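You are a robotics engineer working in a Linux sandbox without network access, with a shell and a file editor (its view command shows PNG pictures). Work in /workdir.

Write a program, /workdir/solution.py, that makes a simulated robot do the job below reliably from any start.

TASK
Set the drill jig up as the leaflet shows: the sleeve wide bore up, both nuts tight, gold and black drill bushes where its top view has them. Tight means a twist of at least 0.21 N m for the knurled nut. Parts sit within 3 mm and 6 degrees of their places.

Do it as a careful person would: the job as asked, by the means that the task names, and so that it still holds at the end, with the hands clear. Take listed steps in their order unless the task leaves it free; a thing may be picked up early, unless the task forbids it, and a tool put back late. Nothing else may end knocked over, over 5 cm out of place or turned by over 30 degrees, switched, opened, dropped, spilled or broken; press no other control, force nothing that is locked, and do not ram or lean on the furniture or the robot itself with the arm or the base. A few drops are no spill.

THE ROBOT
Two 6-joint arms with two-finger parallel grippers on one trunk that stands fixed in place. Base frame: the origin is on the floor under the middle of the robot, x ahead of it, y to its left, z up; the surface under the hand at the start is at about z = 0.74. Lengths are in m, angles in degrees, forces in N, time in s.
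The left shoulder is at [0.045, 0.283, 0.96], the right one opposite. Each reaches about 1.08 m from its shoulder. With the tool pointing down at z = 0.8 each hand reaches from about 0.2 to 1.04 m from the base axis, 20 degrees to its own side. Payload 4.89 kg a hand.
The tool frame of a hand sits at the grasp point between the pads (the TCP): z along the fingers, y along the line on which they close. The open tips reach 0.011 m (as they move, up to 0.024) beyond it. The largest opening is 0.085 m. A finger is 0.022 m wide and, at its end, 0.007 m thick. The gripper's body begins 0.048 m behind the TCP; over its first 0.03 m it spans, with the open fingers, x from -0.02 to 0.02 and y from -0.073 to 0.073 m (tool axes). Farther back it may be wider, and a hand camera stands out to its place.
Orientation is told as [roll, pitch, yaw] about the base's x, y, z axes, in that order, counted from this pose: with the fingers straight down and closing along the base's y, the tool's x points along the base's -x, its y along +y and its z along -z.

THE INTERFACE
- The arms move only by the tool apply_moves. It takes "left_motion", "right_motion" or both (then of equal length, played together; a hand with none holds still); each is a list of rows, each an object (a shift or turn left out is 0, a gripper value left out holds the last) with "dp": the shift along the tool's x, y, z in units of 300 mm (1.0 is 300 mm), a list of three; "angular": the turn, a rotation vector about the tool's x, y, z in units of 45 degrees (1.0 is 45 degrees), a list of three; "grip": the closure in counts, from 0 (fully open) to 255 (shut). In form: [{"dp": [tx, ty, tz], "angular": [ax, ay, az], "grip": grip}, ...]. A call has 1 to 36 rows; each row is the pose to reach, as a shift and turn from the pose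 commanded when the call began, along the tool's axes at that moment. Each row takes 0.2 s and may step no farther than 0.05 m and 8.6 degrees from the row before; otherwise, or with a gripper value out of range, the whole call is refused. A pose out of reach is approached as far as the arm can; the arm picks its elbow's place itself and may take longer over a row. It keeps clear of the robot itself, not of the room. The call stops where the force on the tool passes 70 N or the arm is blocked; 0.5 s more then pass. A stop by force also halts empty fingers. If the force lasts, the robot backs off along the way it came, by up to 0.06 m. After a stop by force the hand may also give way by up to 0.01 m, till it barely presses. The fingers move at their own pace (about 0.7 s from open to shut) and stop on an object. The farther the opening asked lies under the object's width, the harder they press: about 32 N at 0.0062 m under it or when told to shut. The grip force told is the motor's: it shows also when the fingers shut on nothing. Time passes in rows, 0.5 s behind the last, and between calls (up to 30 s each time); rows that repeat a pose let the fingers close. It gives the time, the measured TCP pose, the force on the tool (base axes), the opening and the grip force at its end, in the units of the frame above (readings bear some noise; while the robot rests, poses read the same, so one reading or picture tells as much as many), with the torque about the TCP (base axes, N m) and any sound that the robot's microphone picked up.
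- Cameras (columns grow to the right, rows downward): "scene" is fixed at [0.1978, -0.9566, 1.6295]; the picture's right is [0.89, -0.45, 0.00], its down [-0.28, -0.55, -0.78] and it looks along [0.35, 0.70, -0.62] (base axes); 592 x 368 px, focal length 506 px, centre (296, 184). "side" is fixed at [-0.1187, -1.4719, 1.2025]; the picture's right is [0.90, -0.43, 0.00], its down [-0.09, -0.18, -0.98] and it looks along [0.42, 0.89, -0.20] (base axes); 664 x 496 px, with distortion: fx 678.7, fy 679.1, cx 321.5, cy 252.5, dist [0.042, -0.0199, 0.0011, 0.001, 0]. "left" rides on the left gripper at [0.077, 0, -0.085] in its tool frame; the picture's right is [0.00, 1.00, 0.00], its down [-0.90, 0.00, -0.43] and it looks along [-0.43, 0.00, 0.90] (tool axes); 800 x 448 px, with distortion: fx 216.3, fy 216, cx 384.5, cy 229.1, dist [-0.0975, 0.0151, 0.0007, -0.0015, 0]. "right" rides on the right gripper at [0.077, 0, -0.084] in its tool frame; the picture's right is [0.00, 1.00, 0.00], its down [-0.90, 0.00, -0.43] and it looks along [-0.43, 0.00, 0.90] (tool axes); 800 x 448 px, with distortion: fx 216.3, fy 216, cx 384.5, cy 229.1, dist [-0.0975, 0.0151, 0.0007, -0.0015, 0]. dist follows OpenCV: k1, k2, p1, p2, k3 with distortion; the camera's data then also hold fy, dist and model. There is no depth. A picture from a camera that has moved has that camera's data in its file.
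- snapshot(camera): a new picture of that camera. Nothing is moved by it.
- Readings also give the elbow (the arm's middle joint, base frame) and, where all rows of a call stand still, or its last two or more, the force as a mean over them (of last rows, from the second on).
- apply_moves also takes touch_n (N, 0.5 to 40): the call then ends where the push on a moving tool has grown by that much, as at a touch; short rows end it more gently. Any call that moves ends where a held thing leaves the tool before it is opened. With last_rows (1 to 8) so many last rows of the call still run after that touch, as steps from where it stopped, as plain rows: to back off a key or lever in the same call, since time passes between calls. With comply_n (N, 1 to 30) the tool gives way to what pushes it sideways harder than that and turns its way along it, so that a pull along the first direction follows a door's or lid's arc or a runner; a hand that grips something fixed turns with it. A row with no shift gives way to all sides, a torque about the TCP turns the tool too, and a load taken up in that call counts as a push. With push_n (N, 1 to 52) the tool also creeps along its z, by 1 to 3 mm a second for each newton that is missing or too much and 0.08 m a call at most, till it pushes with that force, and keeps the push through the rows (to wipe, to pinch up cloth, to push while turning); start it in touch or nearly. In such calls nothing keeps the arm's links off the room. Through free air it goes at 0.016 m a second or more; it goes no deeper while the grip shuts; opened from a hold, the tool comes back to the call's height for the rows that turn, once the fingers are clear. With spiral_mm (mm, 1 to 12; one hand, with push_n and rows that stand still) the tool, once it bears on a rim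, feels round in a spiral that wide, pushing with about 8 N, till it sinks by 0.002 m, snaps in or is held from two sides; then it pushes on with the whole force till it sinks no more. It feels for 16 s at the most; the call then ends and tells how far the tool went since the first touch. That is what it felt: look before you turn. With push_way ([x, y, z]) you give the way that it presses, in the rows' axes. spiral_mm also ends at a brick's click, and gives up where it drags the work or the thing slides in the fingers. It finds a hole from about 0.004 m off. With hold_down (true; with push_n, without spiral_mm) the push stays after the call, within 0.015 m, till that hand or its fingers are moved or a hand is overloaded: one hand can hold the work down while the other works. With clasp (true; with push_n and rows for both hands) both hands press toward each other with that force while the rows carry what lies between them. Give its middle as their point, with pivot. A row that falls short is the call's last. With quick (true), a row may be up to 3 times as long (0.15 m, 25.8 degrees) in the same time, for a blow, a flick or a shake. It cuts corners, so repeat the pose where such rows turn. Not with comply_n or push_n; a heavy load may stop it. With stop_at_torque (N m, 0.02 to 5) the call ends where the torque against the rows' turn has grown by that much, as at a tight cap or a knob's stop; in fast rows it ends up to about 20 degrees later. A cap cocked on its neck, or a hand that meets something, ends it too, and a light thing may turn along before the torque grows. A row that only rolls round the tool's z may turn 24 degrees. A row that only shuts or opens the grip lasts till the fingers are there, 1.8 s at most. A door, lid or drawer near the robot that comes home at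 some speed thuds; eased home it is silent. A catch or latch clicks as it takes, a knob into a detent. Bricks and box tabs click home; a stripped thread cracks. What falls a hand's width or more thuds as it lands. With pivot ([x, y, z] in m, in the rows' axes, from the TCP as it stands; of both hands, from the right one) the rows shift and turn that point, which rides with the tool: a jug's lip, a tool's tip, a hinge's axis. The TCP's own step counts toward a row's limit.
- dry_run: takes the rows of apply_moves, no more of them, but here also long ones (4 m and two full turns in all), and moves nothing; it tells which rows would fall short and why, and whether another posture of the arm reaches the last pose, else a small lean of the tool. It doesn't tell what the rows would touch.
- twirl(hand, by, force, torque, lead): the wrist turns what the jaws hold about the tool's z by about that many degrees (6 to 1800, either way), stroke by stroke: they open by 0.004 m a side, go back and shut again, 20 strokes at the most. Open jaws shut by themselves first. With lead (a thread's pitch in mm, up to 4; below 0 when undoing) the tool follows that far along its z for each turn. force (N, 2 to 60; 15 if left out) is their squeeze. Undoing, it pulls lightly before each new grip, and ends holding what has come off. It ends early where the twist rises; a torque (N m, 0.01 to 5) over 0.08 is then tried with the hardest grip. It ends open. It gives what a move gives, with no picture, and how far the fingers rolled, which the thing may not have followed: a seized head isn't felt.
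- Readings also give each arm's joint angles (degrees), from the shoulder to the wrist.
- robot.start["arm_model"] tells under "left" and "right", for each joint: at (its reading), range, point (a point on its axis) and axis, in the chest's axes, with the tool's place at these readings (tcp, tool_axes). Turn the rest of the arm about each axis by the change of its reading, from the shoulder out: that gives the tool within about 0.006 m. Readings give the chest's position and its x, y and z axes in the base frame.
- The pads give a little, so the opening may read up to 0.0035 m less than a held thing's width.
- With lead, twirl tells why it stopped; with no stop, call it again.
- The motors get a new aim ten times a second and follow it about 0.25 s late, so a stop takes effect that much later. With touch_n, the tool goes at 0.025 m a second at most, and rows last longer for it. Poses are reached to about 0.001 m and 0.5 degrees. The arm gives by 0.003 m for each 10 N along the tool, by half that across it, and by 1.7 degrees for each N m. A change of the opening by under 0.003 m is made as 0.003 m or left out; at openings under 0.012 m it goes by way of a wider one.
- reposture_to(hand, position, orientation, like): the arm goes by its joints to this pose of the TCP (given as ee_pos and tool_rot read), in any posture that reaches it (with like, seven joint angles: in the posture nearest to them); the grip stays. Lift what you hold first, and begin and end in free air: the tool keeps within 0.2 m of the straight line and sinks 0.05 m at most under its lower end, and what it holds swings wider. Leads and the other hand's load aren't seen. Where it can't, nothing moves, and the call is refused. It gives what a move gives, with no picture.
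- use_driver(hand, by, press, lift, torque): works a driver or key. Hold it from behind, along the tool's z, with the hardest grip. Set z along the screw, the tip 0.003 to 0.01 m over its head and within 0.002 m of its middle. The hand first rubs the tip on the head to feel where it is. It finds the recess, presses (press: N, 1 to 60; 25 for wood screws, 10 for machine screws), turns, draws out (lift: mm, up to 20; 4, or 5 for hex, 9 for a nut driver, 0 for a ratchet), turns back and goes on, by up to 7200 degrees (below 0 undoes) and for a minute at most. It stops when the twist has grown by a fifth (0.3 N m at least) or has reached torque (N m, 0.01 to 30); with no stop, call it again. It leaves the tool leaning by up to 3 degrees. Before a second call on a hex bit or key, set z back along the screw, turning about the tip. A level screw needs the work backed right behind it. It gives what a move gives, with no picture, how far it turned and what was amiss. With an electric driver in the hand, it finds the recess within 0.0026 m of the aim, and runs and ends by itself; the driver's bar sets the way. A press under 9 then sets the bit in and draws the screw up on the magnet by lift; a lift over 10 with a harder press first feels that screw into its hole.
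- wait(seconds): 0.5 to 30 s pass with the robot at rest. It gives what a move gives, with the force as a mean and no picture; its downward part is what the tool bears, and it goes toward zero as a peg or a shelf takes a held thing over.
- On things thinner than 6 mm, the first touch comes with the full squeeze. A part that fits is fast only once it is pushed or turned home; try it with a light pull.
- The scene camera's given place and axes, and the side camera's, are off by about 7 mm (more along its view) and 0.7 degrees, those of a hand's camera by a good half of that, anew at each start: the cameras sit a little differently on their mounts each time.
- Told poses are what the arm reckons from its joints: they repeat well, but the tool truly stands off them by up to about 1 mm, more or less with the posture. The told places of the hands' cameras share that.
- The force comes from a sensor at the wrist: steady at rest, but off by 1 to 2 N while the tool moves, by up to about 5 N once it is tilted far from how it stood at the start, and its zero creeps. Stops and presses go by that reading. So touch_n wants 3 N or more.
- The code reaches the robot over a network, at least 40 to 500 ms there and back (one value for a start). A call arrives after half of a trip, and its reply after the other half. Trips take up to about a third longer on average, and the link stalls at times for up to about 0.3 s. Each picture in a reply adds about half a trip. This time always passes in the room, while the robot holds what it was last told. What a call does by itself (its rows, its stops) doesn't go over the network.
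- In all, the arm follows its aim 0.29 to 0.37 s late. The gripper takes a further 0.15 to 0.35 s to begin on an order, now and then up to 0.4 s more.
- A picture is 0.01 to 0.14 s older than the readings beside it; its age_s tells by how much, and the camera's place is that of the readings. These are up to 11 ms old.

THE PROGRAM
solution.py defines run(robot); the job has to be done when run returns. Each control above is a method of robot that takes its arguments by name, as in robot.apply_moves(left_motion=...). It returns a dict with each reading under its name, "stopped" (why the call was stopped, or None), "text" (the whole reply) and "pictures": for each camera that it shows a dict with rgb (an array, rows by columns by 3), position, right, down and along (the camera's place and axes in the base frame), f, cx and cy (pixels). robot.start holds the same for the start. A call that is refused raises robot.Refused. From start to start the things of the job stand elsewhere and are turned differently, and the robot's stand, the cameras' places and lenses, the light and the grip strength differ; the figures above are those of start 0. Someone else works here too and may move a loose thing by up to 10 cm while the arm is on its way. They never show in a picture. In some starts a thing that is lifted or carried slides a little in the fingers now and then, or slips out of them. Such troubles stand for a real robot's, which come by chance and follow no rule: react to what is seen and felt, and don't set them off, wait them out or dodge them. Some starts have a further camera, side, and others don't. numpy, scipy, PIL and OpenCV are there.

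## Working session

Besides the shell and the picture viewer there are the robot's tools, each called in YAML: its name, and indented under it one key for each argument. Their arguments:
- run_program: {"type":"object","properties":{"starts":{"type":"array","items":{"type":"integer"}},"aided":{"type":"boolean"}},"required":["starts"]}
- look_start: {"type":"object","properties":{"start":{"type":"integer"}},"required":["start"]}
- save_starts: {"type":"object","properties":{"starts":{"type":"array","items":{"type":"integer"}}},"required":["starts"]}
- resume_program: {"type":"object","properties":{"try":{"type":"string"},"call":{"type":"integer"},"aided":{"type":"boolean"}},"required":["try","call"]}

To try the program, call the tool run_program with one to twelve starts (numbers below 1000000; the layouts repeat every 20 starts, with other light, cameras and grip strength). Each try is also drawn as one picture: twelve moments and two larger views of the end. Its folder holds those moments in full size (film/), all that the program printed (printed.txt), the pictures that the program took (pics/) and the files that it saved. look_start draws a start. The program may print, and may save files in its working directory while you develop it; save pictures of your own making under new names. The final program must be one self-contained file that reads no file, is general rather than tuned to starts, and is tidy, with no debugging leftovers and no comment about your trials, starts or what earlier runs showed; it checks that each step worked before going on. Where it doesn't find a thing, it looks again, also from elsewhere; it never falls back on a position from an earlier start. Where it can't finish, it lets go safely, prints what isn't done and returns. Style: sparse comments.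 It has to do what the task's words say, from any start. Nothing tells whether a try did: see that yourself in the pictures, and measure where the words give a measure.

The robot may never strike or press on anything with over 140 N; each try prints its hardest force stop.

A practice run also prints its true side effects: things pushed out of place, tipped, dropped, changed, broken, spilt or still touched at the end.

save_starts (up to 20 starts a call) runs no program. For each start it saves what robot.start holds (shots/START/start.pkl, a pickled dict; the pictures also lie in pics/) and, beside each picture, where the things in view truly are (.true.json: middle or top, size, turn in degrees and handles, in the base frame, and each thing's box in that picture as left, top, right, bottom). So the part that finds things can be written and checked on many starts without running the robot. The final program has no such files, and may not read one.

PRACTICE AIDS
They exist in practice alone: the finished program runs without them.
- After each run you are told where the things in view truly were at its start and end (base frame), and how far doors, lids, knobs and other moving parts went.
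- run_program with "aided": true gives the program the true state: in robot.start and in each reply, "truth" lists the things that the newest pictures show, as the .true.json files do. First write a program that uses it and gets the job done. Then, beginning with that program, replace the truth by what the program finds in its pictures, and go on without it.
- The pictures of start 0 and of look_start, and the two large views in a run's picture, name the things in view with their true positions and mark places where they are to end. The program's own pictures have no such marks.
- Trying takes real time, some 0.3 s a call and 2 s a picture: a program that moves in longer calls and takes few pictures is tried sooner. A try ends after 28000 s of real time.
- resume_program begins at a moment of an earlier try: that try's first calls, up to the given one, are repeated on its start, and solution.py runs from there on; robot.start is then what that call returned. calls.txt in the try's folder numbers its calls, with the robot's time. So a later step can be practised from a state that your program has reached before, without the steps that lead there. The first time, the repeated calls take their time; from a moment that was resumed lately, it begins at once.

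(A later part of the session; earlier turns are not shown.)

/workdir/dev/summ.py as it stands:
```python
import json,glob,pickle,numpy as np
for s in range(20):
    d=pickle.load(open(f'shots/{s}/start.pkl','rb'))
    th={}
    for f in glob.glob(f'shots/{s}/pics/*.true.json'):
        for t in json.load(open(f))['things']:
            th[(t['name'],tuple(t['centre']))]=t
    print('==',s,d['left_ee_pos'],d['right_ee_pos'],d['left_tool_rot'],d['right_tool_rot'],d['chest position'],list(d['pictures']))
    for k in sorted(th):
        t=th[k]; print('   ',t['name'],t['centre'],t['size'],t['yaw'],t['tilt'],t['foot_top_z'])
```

View /workdir/dev/scenes0.png

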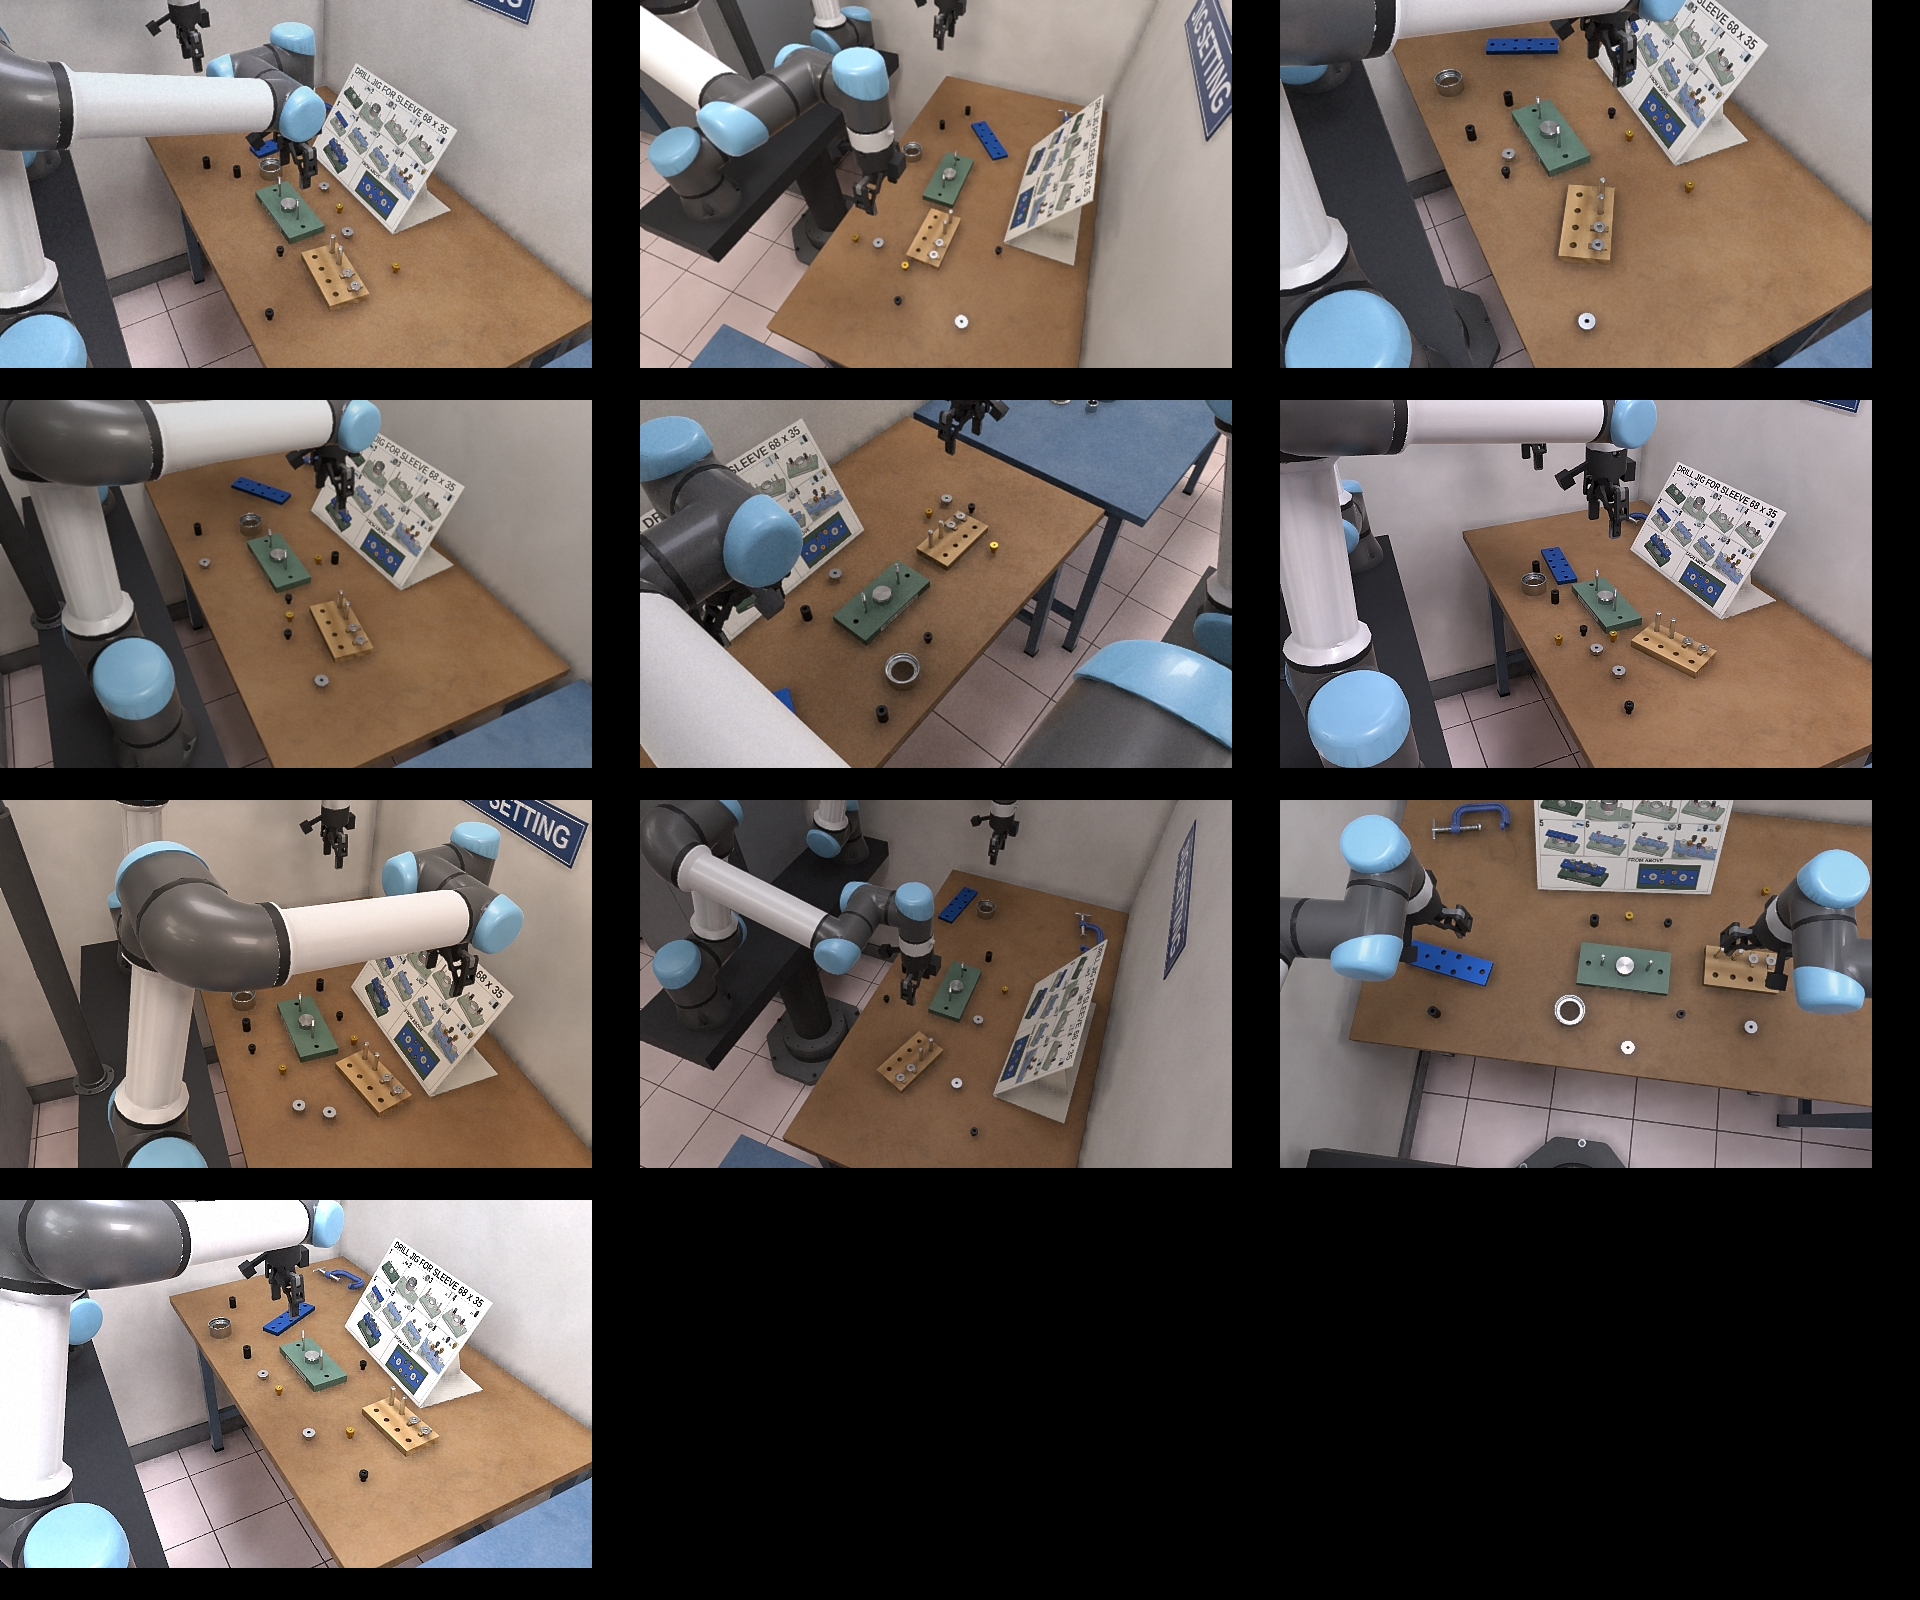

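```bash
cd /workdir; python3 dev/summ.py > dev/summ.txt; grep -E "==|base|leaflet|plate|holder" dev/summ.txt | cut -c1-150; awk '{print $1,$2}' dev/summ.txt | grep -v == | sort | uniq -c
```

```text
== 0 [0.5084, 0.2353, 1.0921] [0.5698, -0.2127, 1.018] [0.0, 0.0, 0.0] [0.0, 0.0, 0.0] [0.0001, 0.0, 0.9601] ['scene', 'right', 'left', 'side']
    drill jig base [0.637, -0.04, 0.784] [0.21, 0.1, 0.089] -90.0 0 [0.74, 0.829]
    jig parts holder [0.63, -0.287, 0.754] [0.17, 0.095, 0.028] -96.0 0 [0.74, 0.768]
    jig plate [0.765, 0.269, 0.747] [0.198, 0.058, 0.014] -173.0 0 [0.74, 0.754]
== 1 [0.5211, 0.2075, 1.0827] [0.604, -0.3703, 1.0288] [-0.1, 0.0, -0.1] [-0.2, -0.1, 0.1] [-0.0, -0.0, 0.9601] ['scene', 'right', 'left', 'side']
    drill jig base [0.637, -0.04, 0.784] [0.21, 0.1, 0.089] -90.0 0 [0.74, 0.829]
    jig parts holder [0.677, -0.264, 0.754] [0.17, 0.095, 0.028] -91.0 0 [0.74, 0.768]
    jig plate [0.701, 0.199, 0.747] [0.198, 0.058, 0.014] -49.0 0 [0.74, 0.754]
== 2 [0.6108, 0.2733, 1.0351] [0.5469, -0.124, 1.0107] [0.0, 0.0, 0.0] [0.0, 0.0, 0.0] [-0.0, -0.0001, 0.96] ['scene', 'right', 'left', 'side']
    drill jig base [0.487, 0.01, 0.784] [0.21, 0.1, 0.089] -90.0 0 [0.74, 0.829]
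    jig parts holder [0.453, -0.241, 0.754] [0.17, 0.095, 0.028] -123.0 0 [0.74, 0.768]
    jig plate [0.573, 0.369, 0.747] [0.198, 0.058, 0.014] 153.0 0 [0.74, 0.754]
== 3 [0.5503, 0.2909, 1.0025] [0.5309, -0.1792, 1.0688] [0.0, 0.0, 0.0] [0.0, 0.0, 0.0] [-0.0, -0.0001, 0.96] ['scene', 'right', 'left', 'side']
    drill jig base [0.487, 0.01, 0.784] [0.21, 0.1, 0.089] -90.0 0 [0.74, 0.829]
    jig parts holder [0.524, -0.277, 0.754] [0.17, 0.095, 0.028] -97.0 0 [0.74, 0.768]
    jig plate [0.58, 0.365, 0.747] [0.198, 0.058, 0.014] -56.0 0 [0.74, 0.754]
== 4 [0.6194, 0.2623, 1.0748] [0.7009, -0.3368, 1.0094] [0.0, 0.0, 0.1] [0.0, 0.0, 0.0] [-0.0001, 0.0, 0.9598] ['scene', 'right', 'left', 'side']
    drill jig base [0.687, -0.04, 0.784] [0.21, 0.1, 0.089] -90.0 0 [0.74, 0.829]
    jig parts holder [0.685, -0.29, 0.754] [0.17, 0.095, 0.028] -89.0 0 [0.74, 0.768]
    jig plate [0.61, 0.307, 0.747] [0.198, 0.058, 0.014] 152.0 0 [0.74, 0.754]
== 5 [0.5207, 0.2068, 1.0909] [0.5365, -0.1625, 1.0755] [0.1, 0.1, -0.2] [0.0, 0.0, 0.0] [0.0, -0.0, 0.9601] ['scene', 'right', 'left', 'side']
    drill jig base [0.637, 0.01, 0.784] [0.21, 0.1, 0.089] -90.0 0 [0.74, 0.829]
    jig parts holder [0.701, -0.214, 0.754] [0.17, 0.095, 0.028] -64.0 0 [0.74, 0.768]
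    jig plate [0.605, 0.256, 0.747] [0.198, 0.058, 0.014] -97.0 0 [0.74, 0.754]
== 6 [0.621, 0.3867, 1.0559] [0.6251, -0.1979, 1.0748] [-0.1, 0.1, 0.4] [0.0, 0.0, 0.0] [0.0001, 0.0001, 0.96] ['scene', 'right', 'left', 'side']
    jig parts holder [0.529, -0.156, 0.754] [0.17, 0.095, 0.028] -76.0 0 [0.74, 0.768]
    jig plate [0.473, 0.458, 0.747] [0.198, 0.058, 0.014] 34.0 0 [0.74, 0.754]
    leaflet [0.724, -0.019, 0.873] [0.42, 0.193, 0.265] -87.0 0 [0.74, 1.005]
== 7 [0.6705, 0.3599, 0.9956] [0.6589, -0.2534, 0.9933] [0.0, 0.0, 0.0] [0.0, 0.0, 0.0] [-0.0, 0.0002, 0.9602] ['scene', 'right', 'left', 'side']
    drill jig base [0.687, -0.04, 0.784] [0.21, 0.1, 0.089] -90.0 0 [0.74, 0.829]
    jig parts holder [0.659, -0.323, 0.754] [0.17, 0.095, 0.028] -109.0 0 [0.74, 0.768]
    jig plate [0.548, 0.354, 0.747] [0.198, 0.058, 0.014] -99.0 0 [0.74, 0.754]
== 8 [0.5789, 0.316, 1.0411] [0.6093, -0.2496, 1.0298] [0.0, -0.1, 0.0] [0.0, 0.1, 0.0] [-0.0, -0.0, 0.9599] ['scene', 'right', 'left', 'side']
    drill jig base [0.637, -0.04, 0.784] [0.21, 0.1, 0.089] -90.0 0 [0.74, 0.829]
    jig parts holder [0.67, -0.31, 0.754] [0.17, 0.095, 0.028] -90.0 0 [0.74, 0.768]
    jig plate [0.602, 0.366, 0.747] [0.198, 0.058, 0.014] -99.0 0 [0.74, 0.754]
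== 9 [0.5665, 0.5372, 1.0505] [0.5606, 0.0026, 1.0228] [0.0, 0.0, 0.0] [0.0, -0.1, 0.0] [0.0001, 0.0, 0.9601] ['scene', 'right', 'left', 'side']
    drill jig base [0.687, 0.11, 0.784] [0.21, 0.1, 0.089] -90.0 0 [0.74, 0.829]
    jig parts holder [0.753, -0.204, 0.754] [0.17, 0.095, 0.028] -87.0 0 [0.74, 0.768]
    jig plate [0.745, 0.367, 0.747] [0.198, 0.058, 0.014] -153.0 0 [0.74, 0.754]
== 10 [0.5452, 0.1291, 1.0698] [0.6313, -0.3794, 1.0374] [0.0, 0.0, 0.0] [-0.1, 0.0, 0.1] [-0.0, -0.0001, 0.9601] ['scene', 'right', 'left', 'side']
    drill jig base [0.587, -0.04, 0.784] [0.21, 0.1, 0.089] -90.0 0 [0.74, 0.829]
    jig parts holder [0.68, -0.255, 0.754] [0.17, 0.095, 0.028] -81.0 0 [0.74, 0.768]
    jig plate [0.59, 0.371, 0.747] [0.198, 0.058, 0.014] 101.0 0 [0.74, 0.754]
== 11 [0.5996, 0.2206, 1.0519] [0.6707, -0.3607, 0.99] [0.0, 0.0, 0.0] [0.0, -0.1, 0.1] [-0.0, 0.0002, 0.9598] ['scene', 'right', 'left', 'side']
    drill jig base [0.637, -0.04, 0.784] [0.21, 0.1, 0.089] -90.0 0 [0.74, 0.829]
    jig parts holder [0.672, -0.308, 0.754] [0.17, 0.095, 0.028] -88.0 0 [0.74, 0.768]
    jig plate [0.544, 0.35, 0.747] [0.198, 0.058, 0.014] -59.0 0 [0.74, 0.754]
== 12 [0.5385, 0.1549, 0.9907] [0.522, -0.2031, 1.0621] [0.0, 0.0, -0.1] [0.0, 0.1, 0.1] [0.0001, 0.0001, 0.96] ['scene', 'right', 'left', 'side']
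    drill jig base [0.637, -0.04, 0.784] [0.21, 0.1, 0.089] -90.0 0 [0.74, 0.829]
    jig parts holder [0.662, -0.355, 0.754] [0.17, 0.095, 0.028] -89.0 0 [0.74, 0.768]
    jig plate [0.704, 0.314, 0.747] [0.198, 0.058, 0.014] 29.0 0 [0.74, 0.754]
== 13 [0.5385, 0.3527, 0.9919] [0.6803, -0.2566, 1.0096] [0.0, 0.0, 0.0] [0.0, 0.1, 0.0] [0.0002, -0.0002, 0.96] ['scene', 'right', 'left', 'side']
    drill jig base [0.687, 0.11, 0.784] [0.21, 0.1, 0.089] -90.0 0 [0.74, 0.829]
    jig parts holder [0.697, -0.151, 0.754] [0.17, 0.095, 0.028] -79.0 0 [0.74, 0.768]
    jig plate [0.756, 0.508, 0.747] [0.198, 0.058, 0.014] -80.0 0 [0.74, 0.754]
== 14 [0.6261, 0.3823, 0.9925] [0.5433, -0.1351, 1.01] [0.0, 0.0, 0.0] [0.0, 0.1, 0.0] [-0.0, 0.0002, 0.96] ['scene', 'right', 'left', 'side']
    drill jig base [0.487, 0.01, 0.784] [0.21, 0.1, 0.089] -90.0 0 [0.74, 0.829]
    jig parts holder [0.436, -0.268, 0.754] [0.17, 0.095, 0.028] -76.0 0 [0.74, 0.768]
    jig plate [0.438, 0.478, 0.747] [0.198, 0.058, 0.014] -175.0 0 [0.74, 0.754]
== 15 [0.5179, 0.2146, 1.0767] [0.6122, -0.2682, 1.0677] [0.0, 0.0, 0.0] [0.0, 0.1, 0.0] [-0.0001, 0.0001, 0.96] ['scene', 'right', 'left', 'side']
    jig parts holder [0.596, -0.341, 0.754] [0.17, 0.095, 0.028] -86.0 0 [0.74, 0.768]
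    jig plate [0.54, 0.204, 0.747] [0.198, 0.058, 0.014] 58.0 0 [0.74, 0.754]
    leaflet [0.828, -0.064, 0.873] [0.42, 0.193, 0.265] -86.0 0 [0.74, 1.005]
== 16 [0.626, 0.349, 0.9934] [0.6684, -0.2463, 1.0468] [0.0, 0.0, 0.0] [0.0, 0.0, 0.0] [0.0, 0.0, 0.9598] ['scene', 'right', 'left', 'side']
    drill jig base [0.587, 0.11, 0.784] [0.21, 0.1, 0.089] -90.0 0 [0.74, 0.829]
    jig parts holder [0.62, -0.16, 0.754] [0.17, 0.095, 0.028] -90.0 0 [0.74, 0.768]
    jig plate [0.545, 0.354, 0.747] [0.198, 0.058, 0.014] -161.0 0 [0.74, 0.754]
== 17 [0.5833, 0.2819, 1.0142] [0.5316, -0.1789, 1.0797] [0.0, 0.0, 0.0] [0.0, 0.0, -0.2] [-0.0001, -0.0001, 0.9599] ['scene', 'right', 'left', 'side'
    drill jig base [0.687, 0.01, 0.784] [0.21, 0.1, 0.089] -90.0 0 [0.74, 0.829]
    jig parts holder [0.669, -0.244, 0.754] [0.17, 0.095, 0.028] -85.0 0 [0.74, 0.768]
    jig plate [0.808, 0.307, 0.747] [0.198, 0.058, 0.014] -19.0 0 [0.74, 0.754]
== 18 [0.4878, 0.4977, 1.0538] [0.554, -0.0858, 1.0392] [0.0, 0.0, 0.1] [0.0, 0.0, 0.0] [0.0001, -0.0001, 0.96] ['scene', 'right', 'left', 'side']
    drill jig base [0.687, 0.11, 0.784] [0.21, 0.1, 0.089] -90.0 0 [0.74, 0.829]
    jig parts holder [0.71, -0.146, 0.754] [0.17, 0.095, 0.028] -92.0 0 [0.74, 0.768]
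    jig plate [0.798, 0.472, 0.747] [0.198, 0.058, 0.014] 2.0 0 [0.74, 0.754]
== 19 [0.5373, 0.3735, 1.0017] [0.5516, -0.1002, 1.0764] [0.0, 0.0, 0.0] [0.0, 0.0, 0.0] [0.0001, -0.0002, 0.96] ['scene', 'right', 'left', 'side']
    drill jig base [0.587, 0.11, 0.784] [0.21, 0.1, 0.089] -90.0 0 [0.74, 0.829]
    jig parts holder [0.6, -0.203, 0.754] [0.17, 0.095, 0.028] -84.0 0 [0.74, 0.768]
    jig plate [0.553, 0.51, 0.747] [0.198, 0.058, 0.014] -175.0 0 [0.74, 0.754]
     80 drill bush
     18 drill jig
     40 guide pillar
     20 jig parts
     20 jig plate
     40 knurled nut
      1 leaflet [0.724,
      1 leaflet [0.828,
      2 spacer [0.288,
      1 spacer [0.329,
      1 spacer [0.33,
      1 spacer [0.347,
      1 spacer [0.417,
      1 spacer [0.451,
      1 spacer [0.476,
      1 spacer [0.477,
      1 spacer [0.48,
      1 spacer [0.5,
      1 spacer [0.501,
      1 spacer [0.516,
      1 spacer [0.517,
      1 spacer [0.527,
      1 spacer [0.529,
      1 spacer [0.533,
      1 spacer [0.534,
      1 spacer [0.54,
      1 spacer [0.547,
      1 spacer [0.56,
      1 spacer [0.562,
      1 spacer [0.567,
      1 spacer [0.578,
      2 spacer [0.579,
      1 spacer [0.612,
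      1 spacer [0.614,
      1 spacer [0.616,
      1 spacer [0.633,
      1 spacer [0.643,
      1 spacer [0.646,
      1 spacer [0.659,
      1 spacer [0.682,
      1 spacer [0.693,
      1 spacer [0.698,
      1 spacer [0.715,
      1 spacer [0.738,
      1 spacer [0.745,
      1 spacer [0.789,
     40 thick washer
     20 undrilled steel
```

```bash
cd /workdir; cat > dev/lib0.py <<'E'
import numpy as np, pickle, cv2
from scipy.spatial.transform import Rotation as Rot
R0=np.diag([-1.,1,-1])
def rot_of(rpy): return Rot.from_euler('xyz',rpy,degrees=True).as_matrix()@R0
class Arm:
    def __init__(s,robot,side):
        s.r=robot; s.side=side; s.last=robot.start
        s.sync(robot.start)
    def sync(s,rep):
        s.p=np.array(rep[s.side+'_ee_pos'],float); s.R=rot_of(rep[s.side+'_tool_rot'])
    def go(s,p=None,rpy=None,grip=None,step=0.04,astep=8,hold=0,**kw):
        p=s.p if p is None else np.array(p,float); R=s.R if rpy is None else rot_of(rpy)
        d=s.R.T@(p-s.p); rv=Rot.from_matrix(s.R.T@R).as_rotvec(degrees=True)
        n=max(1,int(np.ceil(np.linalg.norm(d)/step)),int(np.ceil(np.linalg.norm(rv)/astep)))
        assert n+hold<=36
        rows=[{'dp':list(d*min(1,k/n)/0.3),'angular':list(rv*min(1,k/n)/45)} for k in range(1,n+1+hold)]
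        if grip is not None:
            for r in rows: r['grip']=int(grip)
        rep=s.r.apply_moves(**{s.side+'_motion':rows},**kw)
        s.last=rep
        if rep['stopped']: print('stopped',rep['stopped']); s.sync(rep)
        else: s.p=p; s.R=R
        return rep
E
cat dev/lib0.py > solution.py; cat >> solution.py <<'E'
def run(robot):
    T={}
    for t in robot.start['truth'] if isinstance(robot.start['truth'],list) else robot.start['truth']['things']:
        T.setdefault(t['name'],[]).append(t)
    print(robot.start['truth'])
    b=np.array(T['drill jig base'][0]['centre'])
    R=Arm(robot,'right'); L=Arm(robot,'left')
    def snap(c):
        r=robot.snapshot(camera=c); return r
    L.go([0.45,0.5,1.05])
    rep=R.go([b[0]+0.08,b[1],1.03],[0,-25,0]); print(rep['text']); print(rep.keys(), list(rep['pictures']))
    snap('right')
    for dy in (-0.1,0.1):
        for x,z in ((0.2,1.02),(0.15,0.93),(0.12,0.87)):
            R.go([b[0]+x,b[1]+dy,z],[0,-25,0]); snap('right')
    R.go([b[0],b[1],0.95],[0,0,0]); snap('right')
    R.go([b[0],b[1],0.87],[0,0,0]); snap('right')
    R.go([b[0]-0.05,b[1],0.85],[0,-20,0]); snap('right')
    R.go([b[0],b[1],0.95],[0,0,0])
    h=np.array(T['jig parts holder'][0]['centre'])
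    R.go([h[0],h[1],0.95])
    R.go([h[0],h[1],0.85]); snap('right')
    R.go([h[0]-0.04,h[1]-0.04,0.82],[0,-20,0]); snap('right')
    R.go([h[0],h[1],0.95],[0,0,0])
    for n in ('drill bush','knurled nut'):
        for t in T[n]:
            c=t['centre']
            R.go([c[0],c[1],0.9]); R.go([c[0],c[1],0.80]); snap('right'); R.go([c[0],c[1],0.9])
    R.go([0.45,-0.4,1.0])
    for n in ('spacer','undrilled steel sleeve','jig plate'):
        for t in T[n]:
            c=t['centre']
            L.go([c[0],c[1],0.9]); L.go([c[0],c[1],0.81]); snap('left'); L.go([c[0],c[1],0.9])
E
```

```text
(no output)
```

run_program:
  starts: [0]
  aided: true

```text
start 0: the program ran to its end; ended at 91 s after 69 calls; force stops 0; side effects: none; picture: runs/002_start0/film.png
truly, at the start (base frame, m): undrilled steel sleeve middle [0.671, 0.143, 0.757], turned 25.0 degrees; jig plate middle [0.765, 0.269, 0.747], turned -173.0 degrees; guide pillar middle [0.659, -0.23, 0.779], turned -96.0 degrees; spacer middle [0.516, 0.262, 0.757], turned 165.0 degrees; thick washer middle [0.651, -0.311, 0.77], turned -96.0 degrees; guide pillar middle [0.655, -0.269, 0.779], turned -96.0 degrees; spacer middle [0.579, 0.179, 0.757], turned -149.0 degrees; thick washer middle [0.647, -0.351, 0.77], turned -96.0 degrees; drill bush middle [0.759, -0.097, 0.753], turned -36.0 degrees; drill bush middle [0.766, -0.338, 0.753], turned 105.0 degrees; drill bush middle [0.451, -0.323, 0.753], turned -36.0 degrees; drill bush middle [0.552, -0.166, 0.753], turned 8.0 degrees; knurled nut middle [0.73, -0.184, 0.75], turned 51.0 degrees; knurled nut middle [0.771, 0.004, 0.75], turned -140.0 degrees; jig parts holder middle [0.63, -0.287, 0.754], turned -96.0 degrees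; drill jig base middle [0.637, -0.04, 0.784], turned -90.0 degrees
truly, at the end (base frame, m): undrilled steel sleeve middle [0.671, 0.143, 0.757], turned 25.0 degrees; jig plate middle [0.765, 0.269, 0.747], turned -173.0 degrees; guide pillar middle [0.659, -0.23, 0.779], turned -96.0 degrees; spacer middle [0.516, 0.262, 0.757], turned 165.0 degrees; thick washer middle [0.651, -0.311, 0.77], turned -96.0 degrees; guide pillar middle [0.655, -0.269, 0.779], turned -96.0 degrees; spacer middle [0.579, 0.179, 0.757], turned -149.0 degrees; thick washer middle [0.647, -0.351, 0.77], turned -96.0 degrees; drill bush middle [0.759, -0.097, 0.753], turned -36.0 degrees; drill bush middle [0.766, -0.338, 0.753], turned 105.0 degrees; drill bush middle [0.451, -0.323, 0.753], turned -36.0 degrees; drill bush middle [0.552, -0.166, 0.753], turned 8.0 degrees; knurled nut middle [0.73, -0.184, 0.75], turned 51.0 degrees; knurled nut middle [0.771, 0.004, 0.75], turned -140.0 degrees; g clamp middle [0.977, 0.38, 0.753], turned -78.0 degrees; jig parts holder middle [0.63, -0.287, 0.754], turned -96.0 degrees
lt': 0, 'foot_top_z': [0.768, 0.772]}, {'name': 'drill bush', 'centre': [0.759, -0.097, 0.753], 'size': [0.019, 0.019, 0.026], 'yaw': -36.0, 'tilt': 0, 'foot_top_z': [0.74, 0.765]}, {'name': 'drill bush', 'centre': [0.766, -0.338, 0.753], 'size': [0.019, 0.019, 0.026], 'yaw': 105.0, 'tilt': 0, 'foot_top_z': [0.74, 0.765]}, {'name': 'drill bush', 'centre': [0.451, -0.323, 0.753], 'size': [0.019, 0.019, 0.026], 'yaw': -36.0, 'tilt': 0, 'foot_top_z': [0.74, 0.765]}, {'name': 'drill bush', 'centre': [0.552, -0.166, 0.753], 'size': [0.019, 0.019, 0.026], 'yaw': 8.0, 'tilt': 0, 'foot_top_z': [0.74, 0.765]}, {'name': 'knurled nut', 'centre': [0.73, -0.184, 0.75], 'size': [0.03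, 0.03, 0.019], 'yaw': 51.0, 'tilt': 0, 'foot_top_z': [0.74, 0.759]}, {'name': 'knurled nut', 'centre': [0.771, 0.004, 0.75], 'size': [0.03, 0.03, 0.019], 'yaw': -140.0, 'tilt': 0, 'foot_top_z': [0.74, 0.759]}, {'name': 'jig parts holder', 'centre': [0.63, -0.287, 0.754], 'size': [0.17, 0.095, 0.028], 'yaw': -96.0, 'tilt': 0, 'foot_top_z': [0.74, 0.768]}, {'name': 'drill jig base', 'centre': [0.637, -0.04, 0.784], 'size': [0.21, 0.1, 0.089], 'yaw': -90.0, 'tilt': 0, 'foot_top_z': [0.74, 0.829]}]
stopped stopped in row 7 (left hand): the arm was blocked (forearm on something outside); the commanded pose is now the measured one
t: 5.1
left_ee_pos: [0.4565, 0.4567, 1.0555]
left_tool_rot: [-0.5, -0.1, -0.3]
left_force: [-0.5, 0.0, -1.1]
left_torque: [-0.03, -0.06, -0.01]
left_width: 0.0851
left_grasp_force: 0.1
left_joint angles: [-25.3, -15.1, 0.0, 115.8, 100.6, 89.5, -25.6]
left_elbow: [-0.0371, 0.3662, 1.37]
right_ee_pos: [0.7163, -0.0393, 1.0308]
right_tool_rot: [-0.1, -24.8, -0.2]
right_force: [0.1, 0.6, 0.9]
right_torque: [-0.07, 0.11, -0.05]
right_width: 0.0851
right_grasp_force: 0.1
right_joint angles: [23.0, 27.5, 0.0, 81.2, 131.7, 99.6, 21.3]
right_elbow: [0.2381, -0.337, 1.3368]
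right joints allow a turn about the tool's z of: [150.0, -190.0]
chest position: [0.0001, 0.0, 0.9601]
chest axes: [[1.0, 0.0001, 0.0], [-0.0001, 1.0, 0.0], [0.0, 0.0, 1.0]]
stops so far: 1
dict_keys(['stopped', 'text', 't', 'left_ee_pos', 'left_tool_rot', 'left_force', 'left_torque', 'left_width', 'left_grasp_force', 'left_joint angles', 'left_elbow', 'right_ee_pos', 'right_tool_rot', 'right_force', 'right_torque', 'right_width', 'right_grasp_force', 'right_joint angles', 'right_elbow', "right joints allow a turn about the tool's z of", 'chest position', 'chest axes', 'stops so far', 'truth', 'pictures']) []
```

View /workdir/runs/002_start0/film.png

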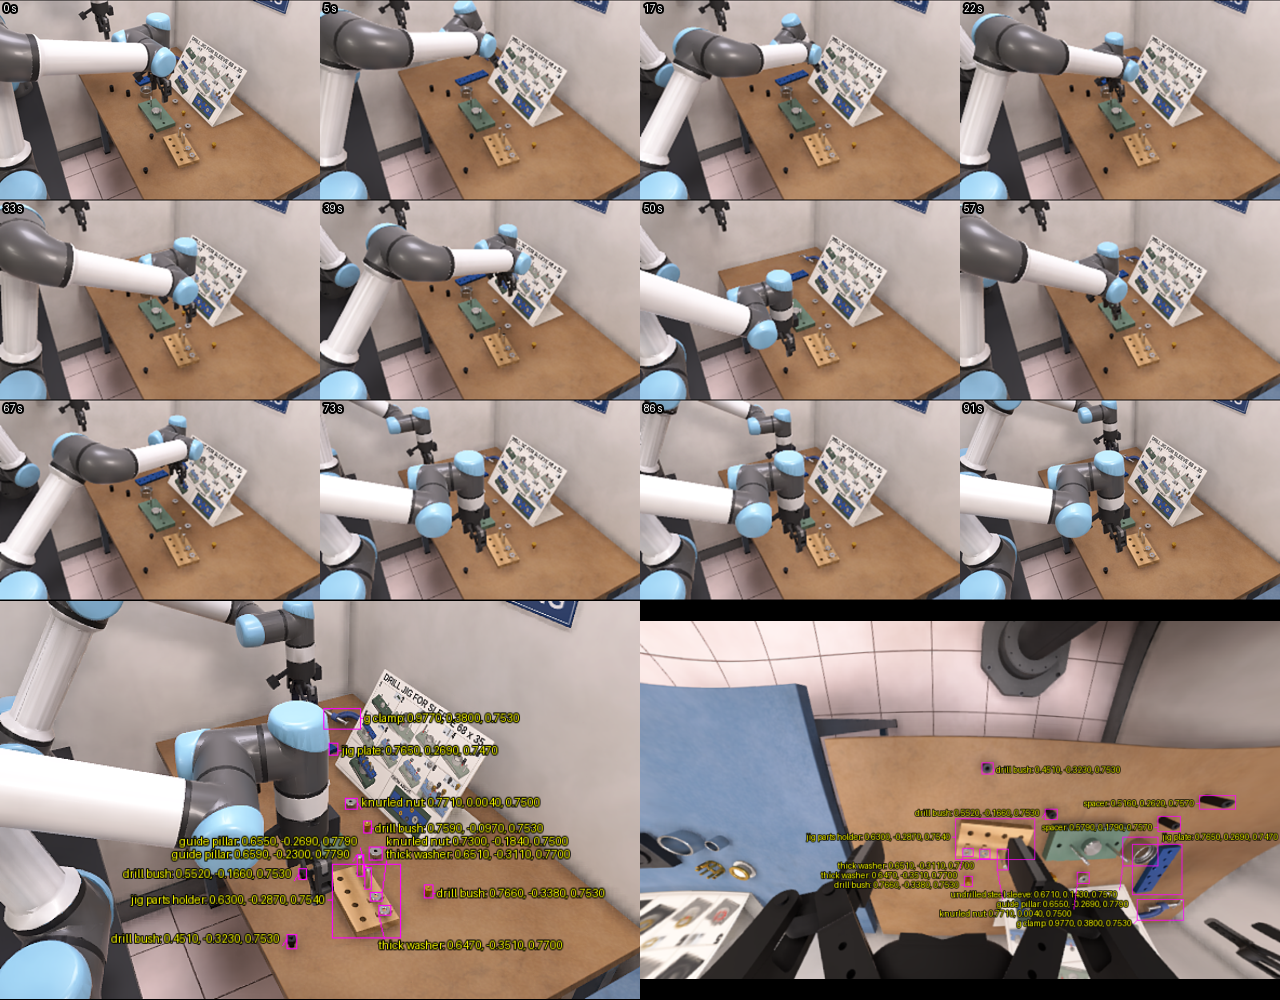

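```bash
cd /workdir; ls runs runs/002_start0 runs/002_start0/*/; head -20 runs/002_start0/calls.txt | cut -c1-250
```

```text
runs:
002_start0

runs/002_start0:
calls.txt
film
film.png
pics
printed.txt
solution.py

runs/002_start0/film/:
00_0s.png
01_5s.png
02_17s.png
03_22s.png
04_33s.png
05_39s.png
06_50s.png
07_57s.png
08_67s.png
09_73s.png
10_86s.png
11_91s.png

runs/002_start0/pics/:
000_left.json
000_left.png
000_right.json
000_right.png
000_scene.json
000_scene.png
000_side.json
000_side.png
004_right.json
004_right.png
006_right.json
006_right.png
008_right.json
008_right.png
011_right.json
011_right.png
013_right.json
013_right.png
016_right.json
016_right.png
018_right.json
018_right.png
020_right.json
020_right.png
023_right.json
023_right.png
025_right.json
025_right.png
030_right.json
030_right.png
032_right.json
032_right.png
037_right.json
037_right.png
042_right.json
042_right.png
047_right.json
047_right.png
052_right.json
052_right.png
057_right.json
057_right.png
062_right.json
062_right.png
069_left.json
069_left.png
074_left.json
074_left.png
078_left.json
078_left.png
083_left.json
083_left.png
1 3.1 s apply_moves
2 5.1 s apply_moves
3 5.4 s snapshot
4 7.2 s apply_moves
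5 7.4 s snapshot
6 8.9 s apply_moves
7 9.2 s snapshot
8 10.6 s apply_moves
9 10.8 s snapshot
10 14.0 s apply_moves
11 14.2 s snapshot
12 16.6 s apply_moves
13 16.9 s snapshot
14 18.2 s apply_moves
15 18.5 s snapshot
16 20.4 s apply_moves
17 20.6 s snapshot
18 22.2 s apply_moves
19 22.4 s snapshot
20 24.1 s apply_moves
```

```bash
cd /workdir; cat > dev/mont.py <<'E'
import sys,cv2,numpy as np
# mont.py out cols scale rot files...
out,cols,scale,rot=sys.argv[1],int(sys.argv[2]),float(sys.argv[3]),int(sys.argv[4])
ims=[]
for f in sys.argv[5:]:
    im=cv2.imread(f)
    if rot: im=cv2.rotate(im,cv2.ROTATE_180)
    im=cv2.resize(im,None,fx=scale,fy=scale,interpolation=cv2.INTER_CUBIC if scale>1 else cv2.INTER_AREA)
    cv2.putText(im,f.split('/')[-1] if 'shots' not in f else f,(5,15),0,0.5,(0,255,255),1)
    ims.append(im)
h=max(i.shape[0] for i in ims); w=max(i.shape[1] for i in ims)
rows=-(-len(ims)//cols)
W=np.zeros((rows*h,cols*w,3),np.uint8)
for i,im in enumerate(ims): W[i//cols*h:i//cols*h+im.shape[0],i%cols*w:i%cols*w+im.shape[1]]=im
cv2.imwrite(out,W)
E
P=runs/002_start0/pics; python3 dev/mont.py dev/m.png 2 1 1 $P/{004,006,008,011,013,016,018,020}_right.png
```

```text
(no output)
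```

View /workdir/dev/m.png

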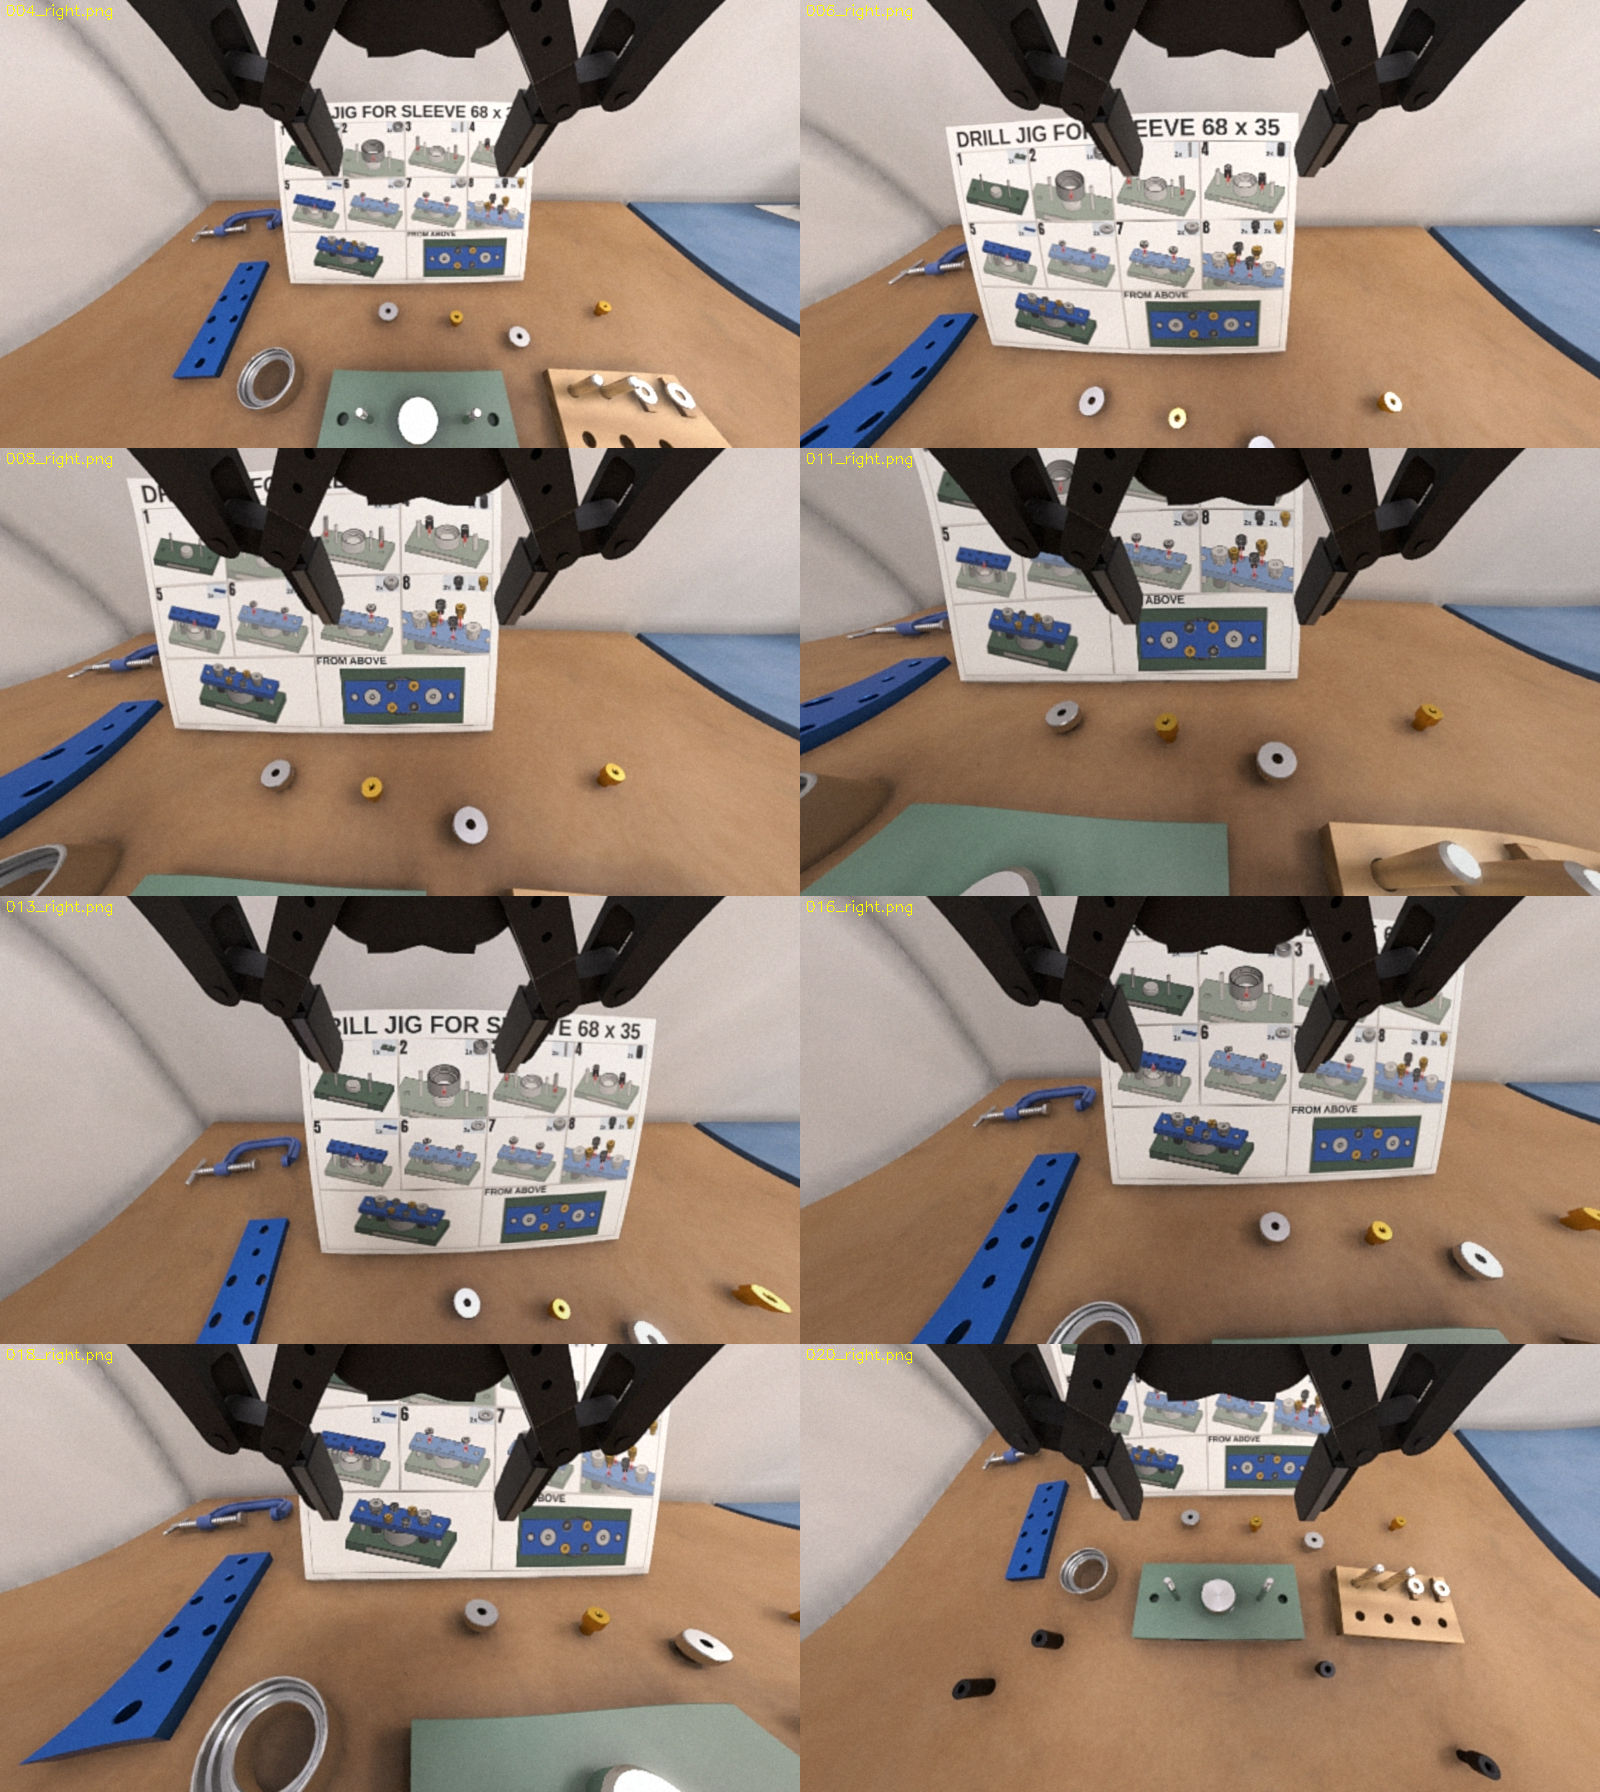

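```bash
cd /workdir; python3 -c "
import cv2,numpy as np
P='runs/002_start0/pics/'
a=cv2.rotate(cv2.imread(P+'006_right.png'),1)[100:360,135:510]
b=cv2.rotate(cv2.imread(P+'008_right.png'),1)[30:290,135:510]
c=cv2.rotate(cv2.imread(P+'013_right.png'),1)[100:360,290:665]
d=cv2.rotate(cv2.imread(P+'018_right.png'),1)[0:260,290:665]
W=np.vstack([np.hstack([a,b]),np.hstack([c,d])])
cv2.imwrite('dev/m.png',cv2.resize(W,None,fx=2.6,fy=2.6,interpolation=cv2.INTER_LANCZOS4))
"; P=runs/002_start0/pics; python3 dev/mont.py dev/m2.png 2 1 1 $P/{023,025,030,032,037,047,057}_right.png $P/{069,078,083}_left.png
```

```text
(no output)
```

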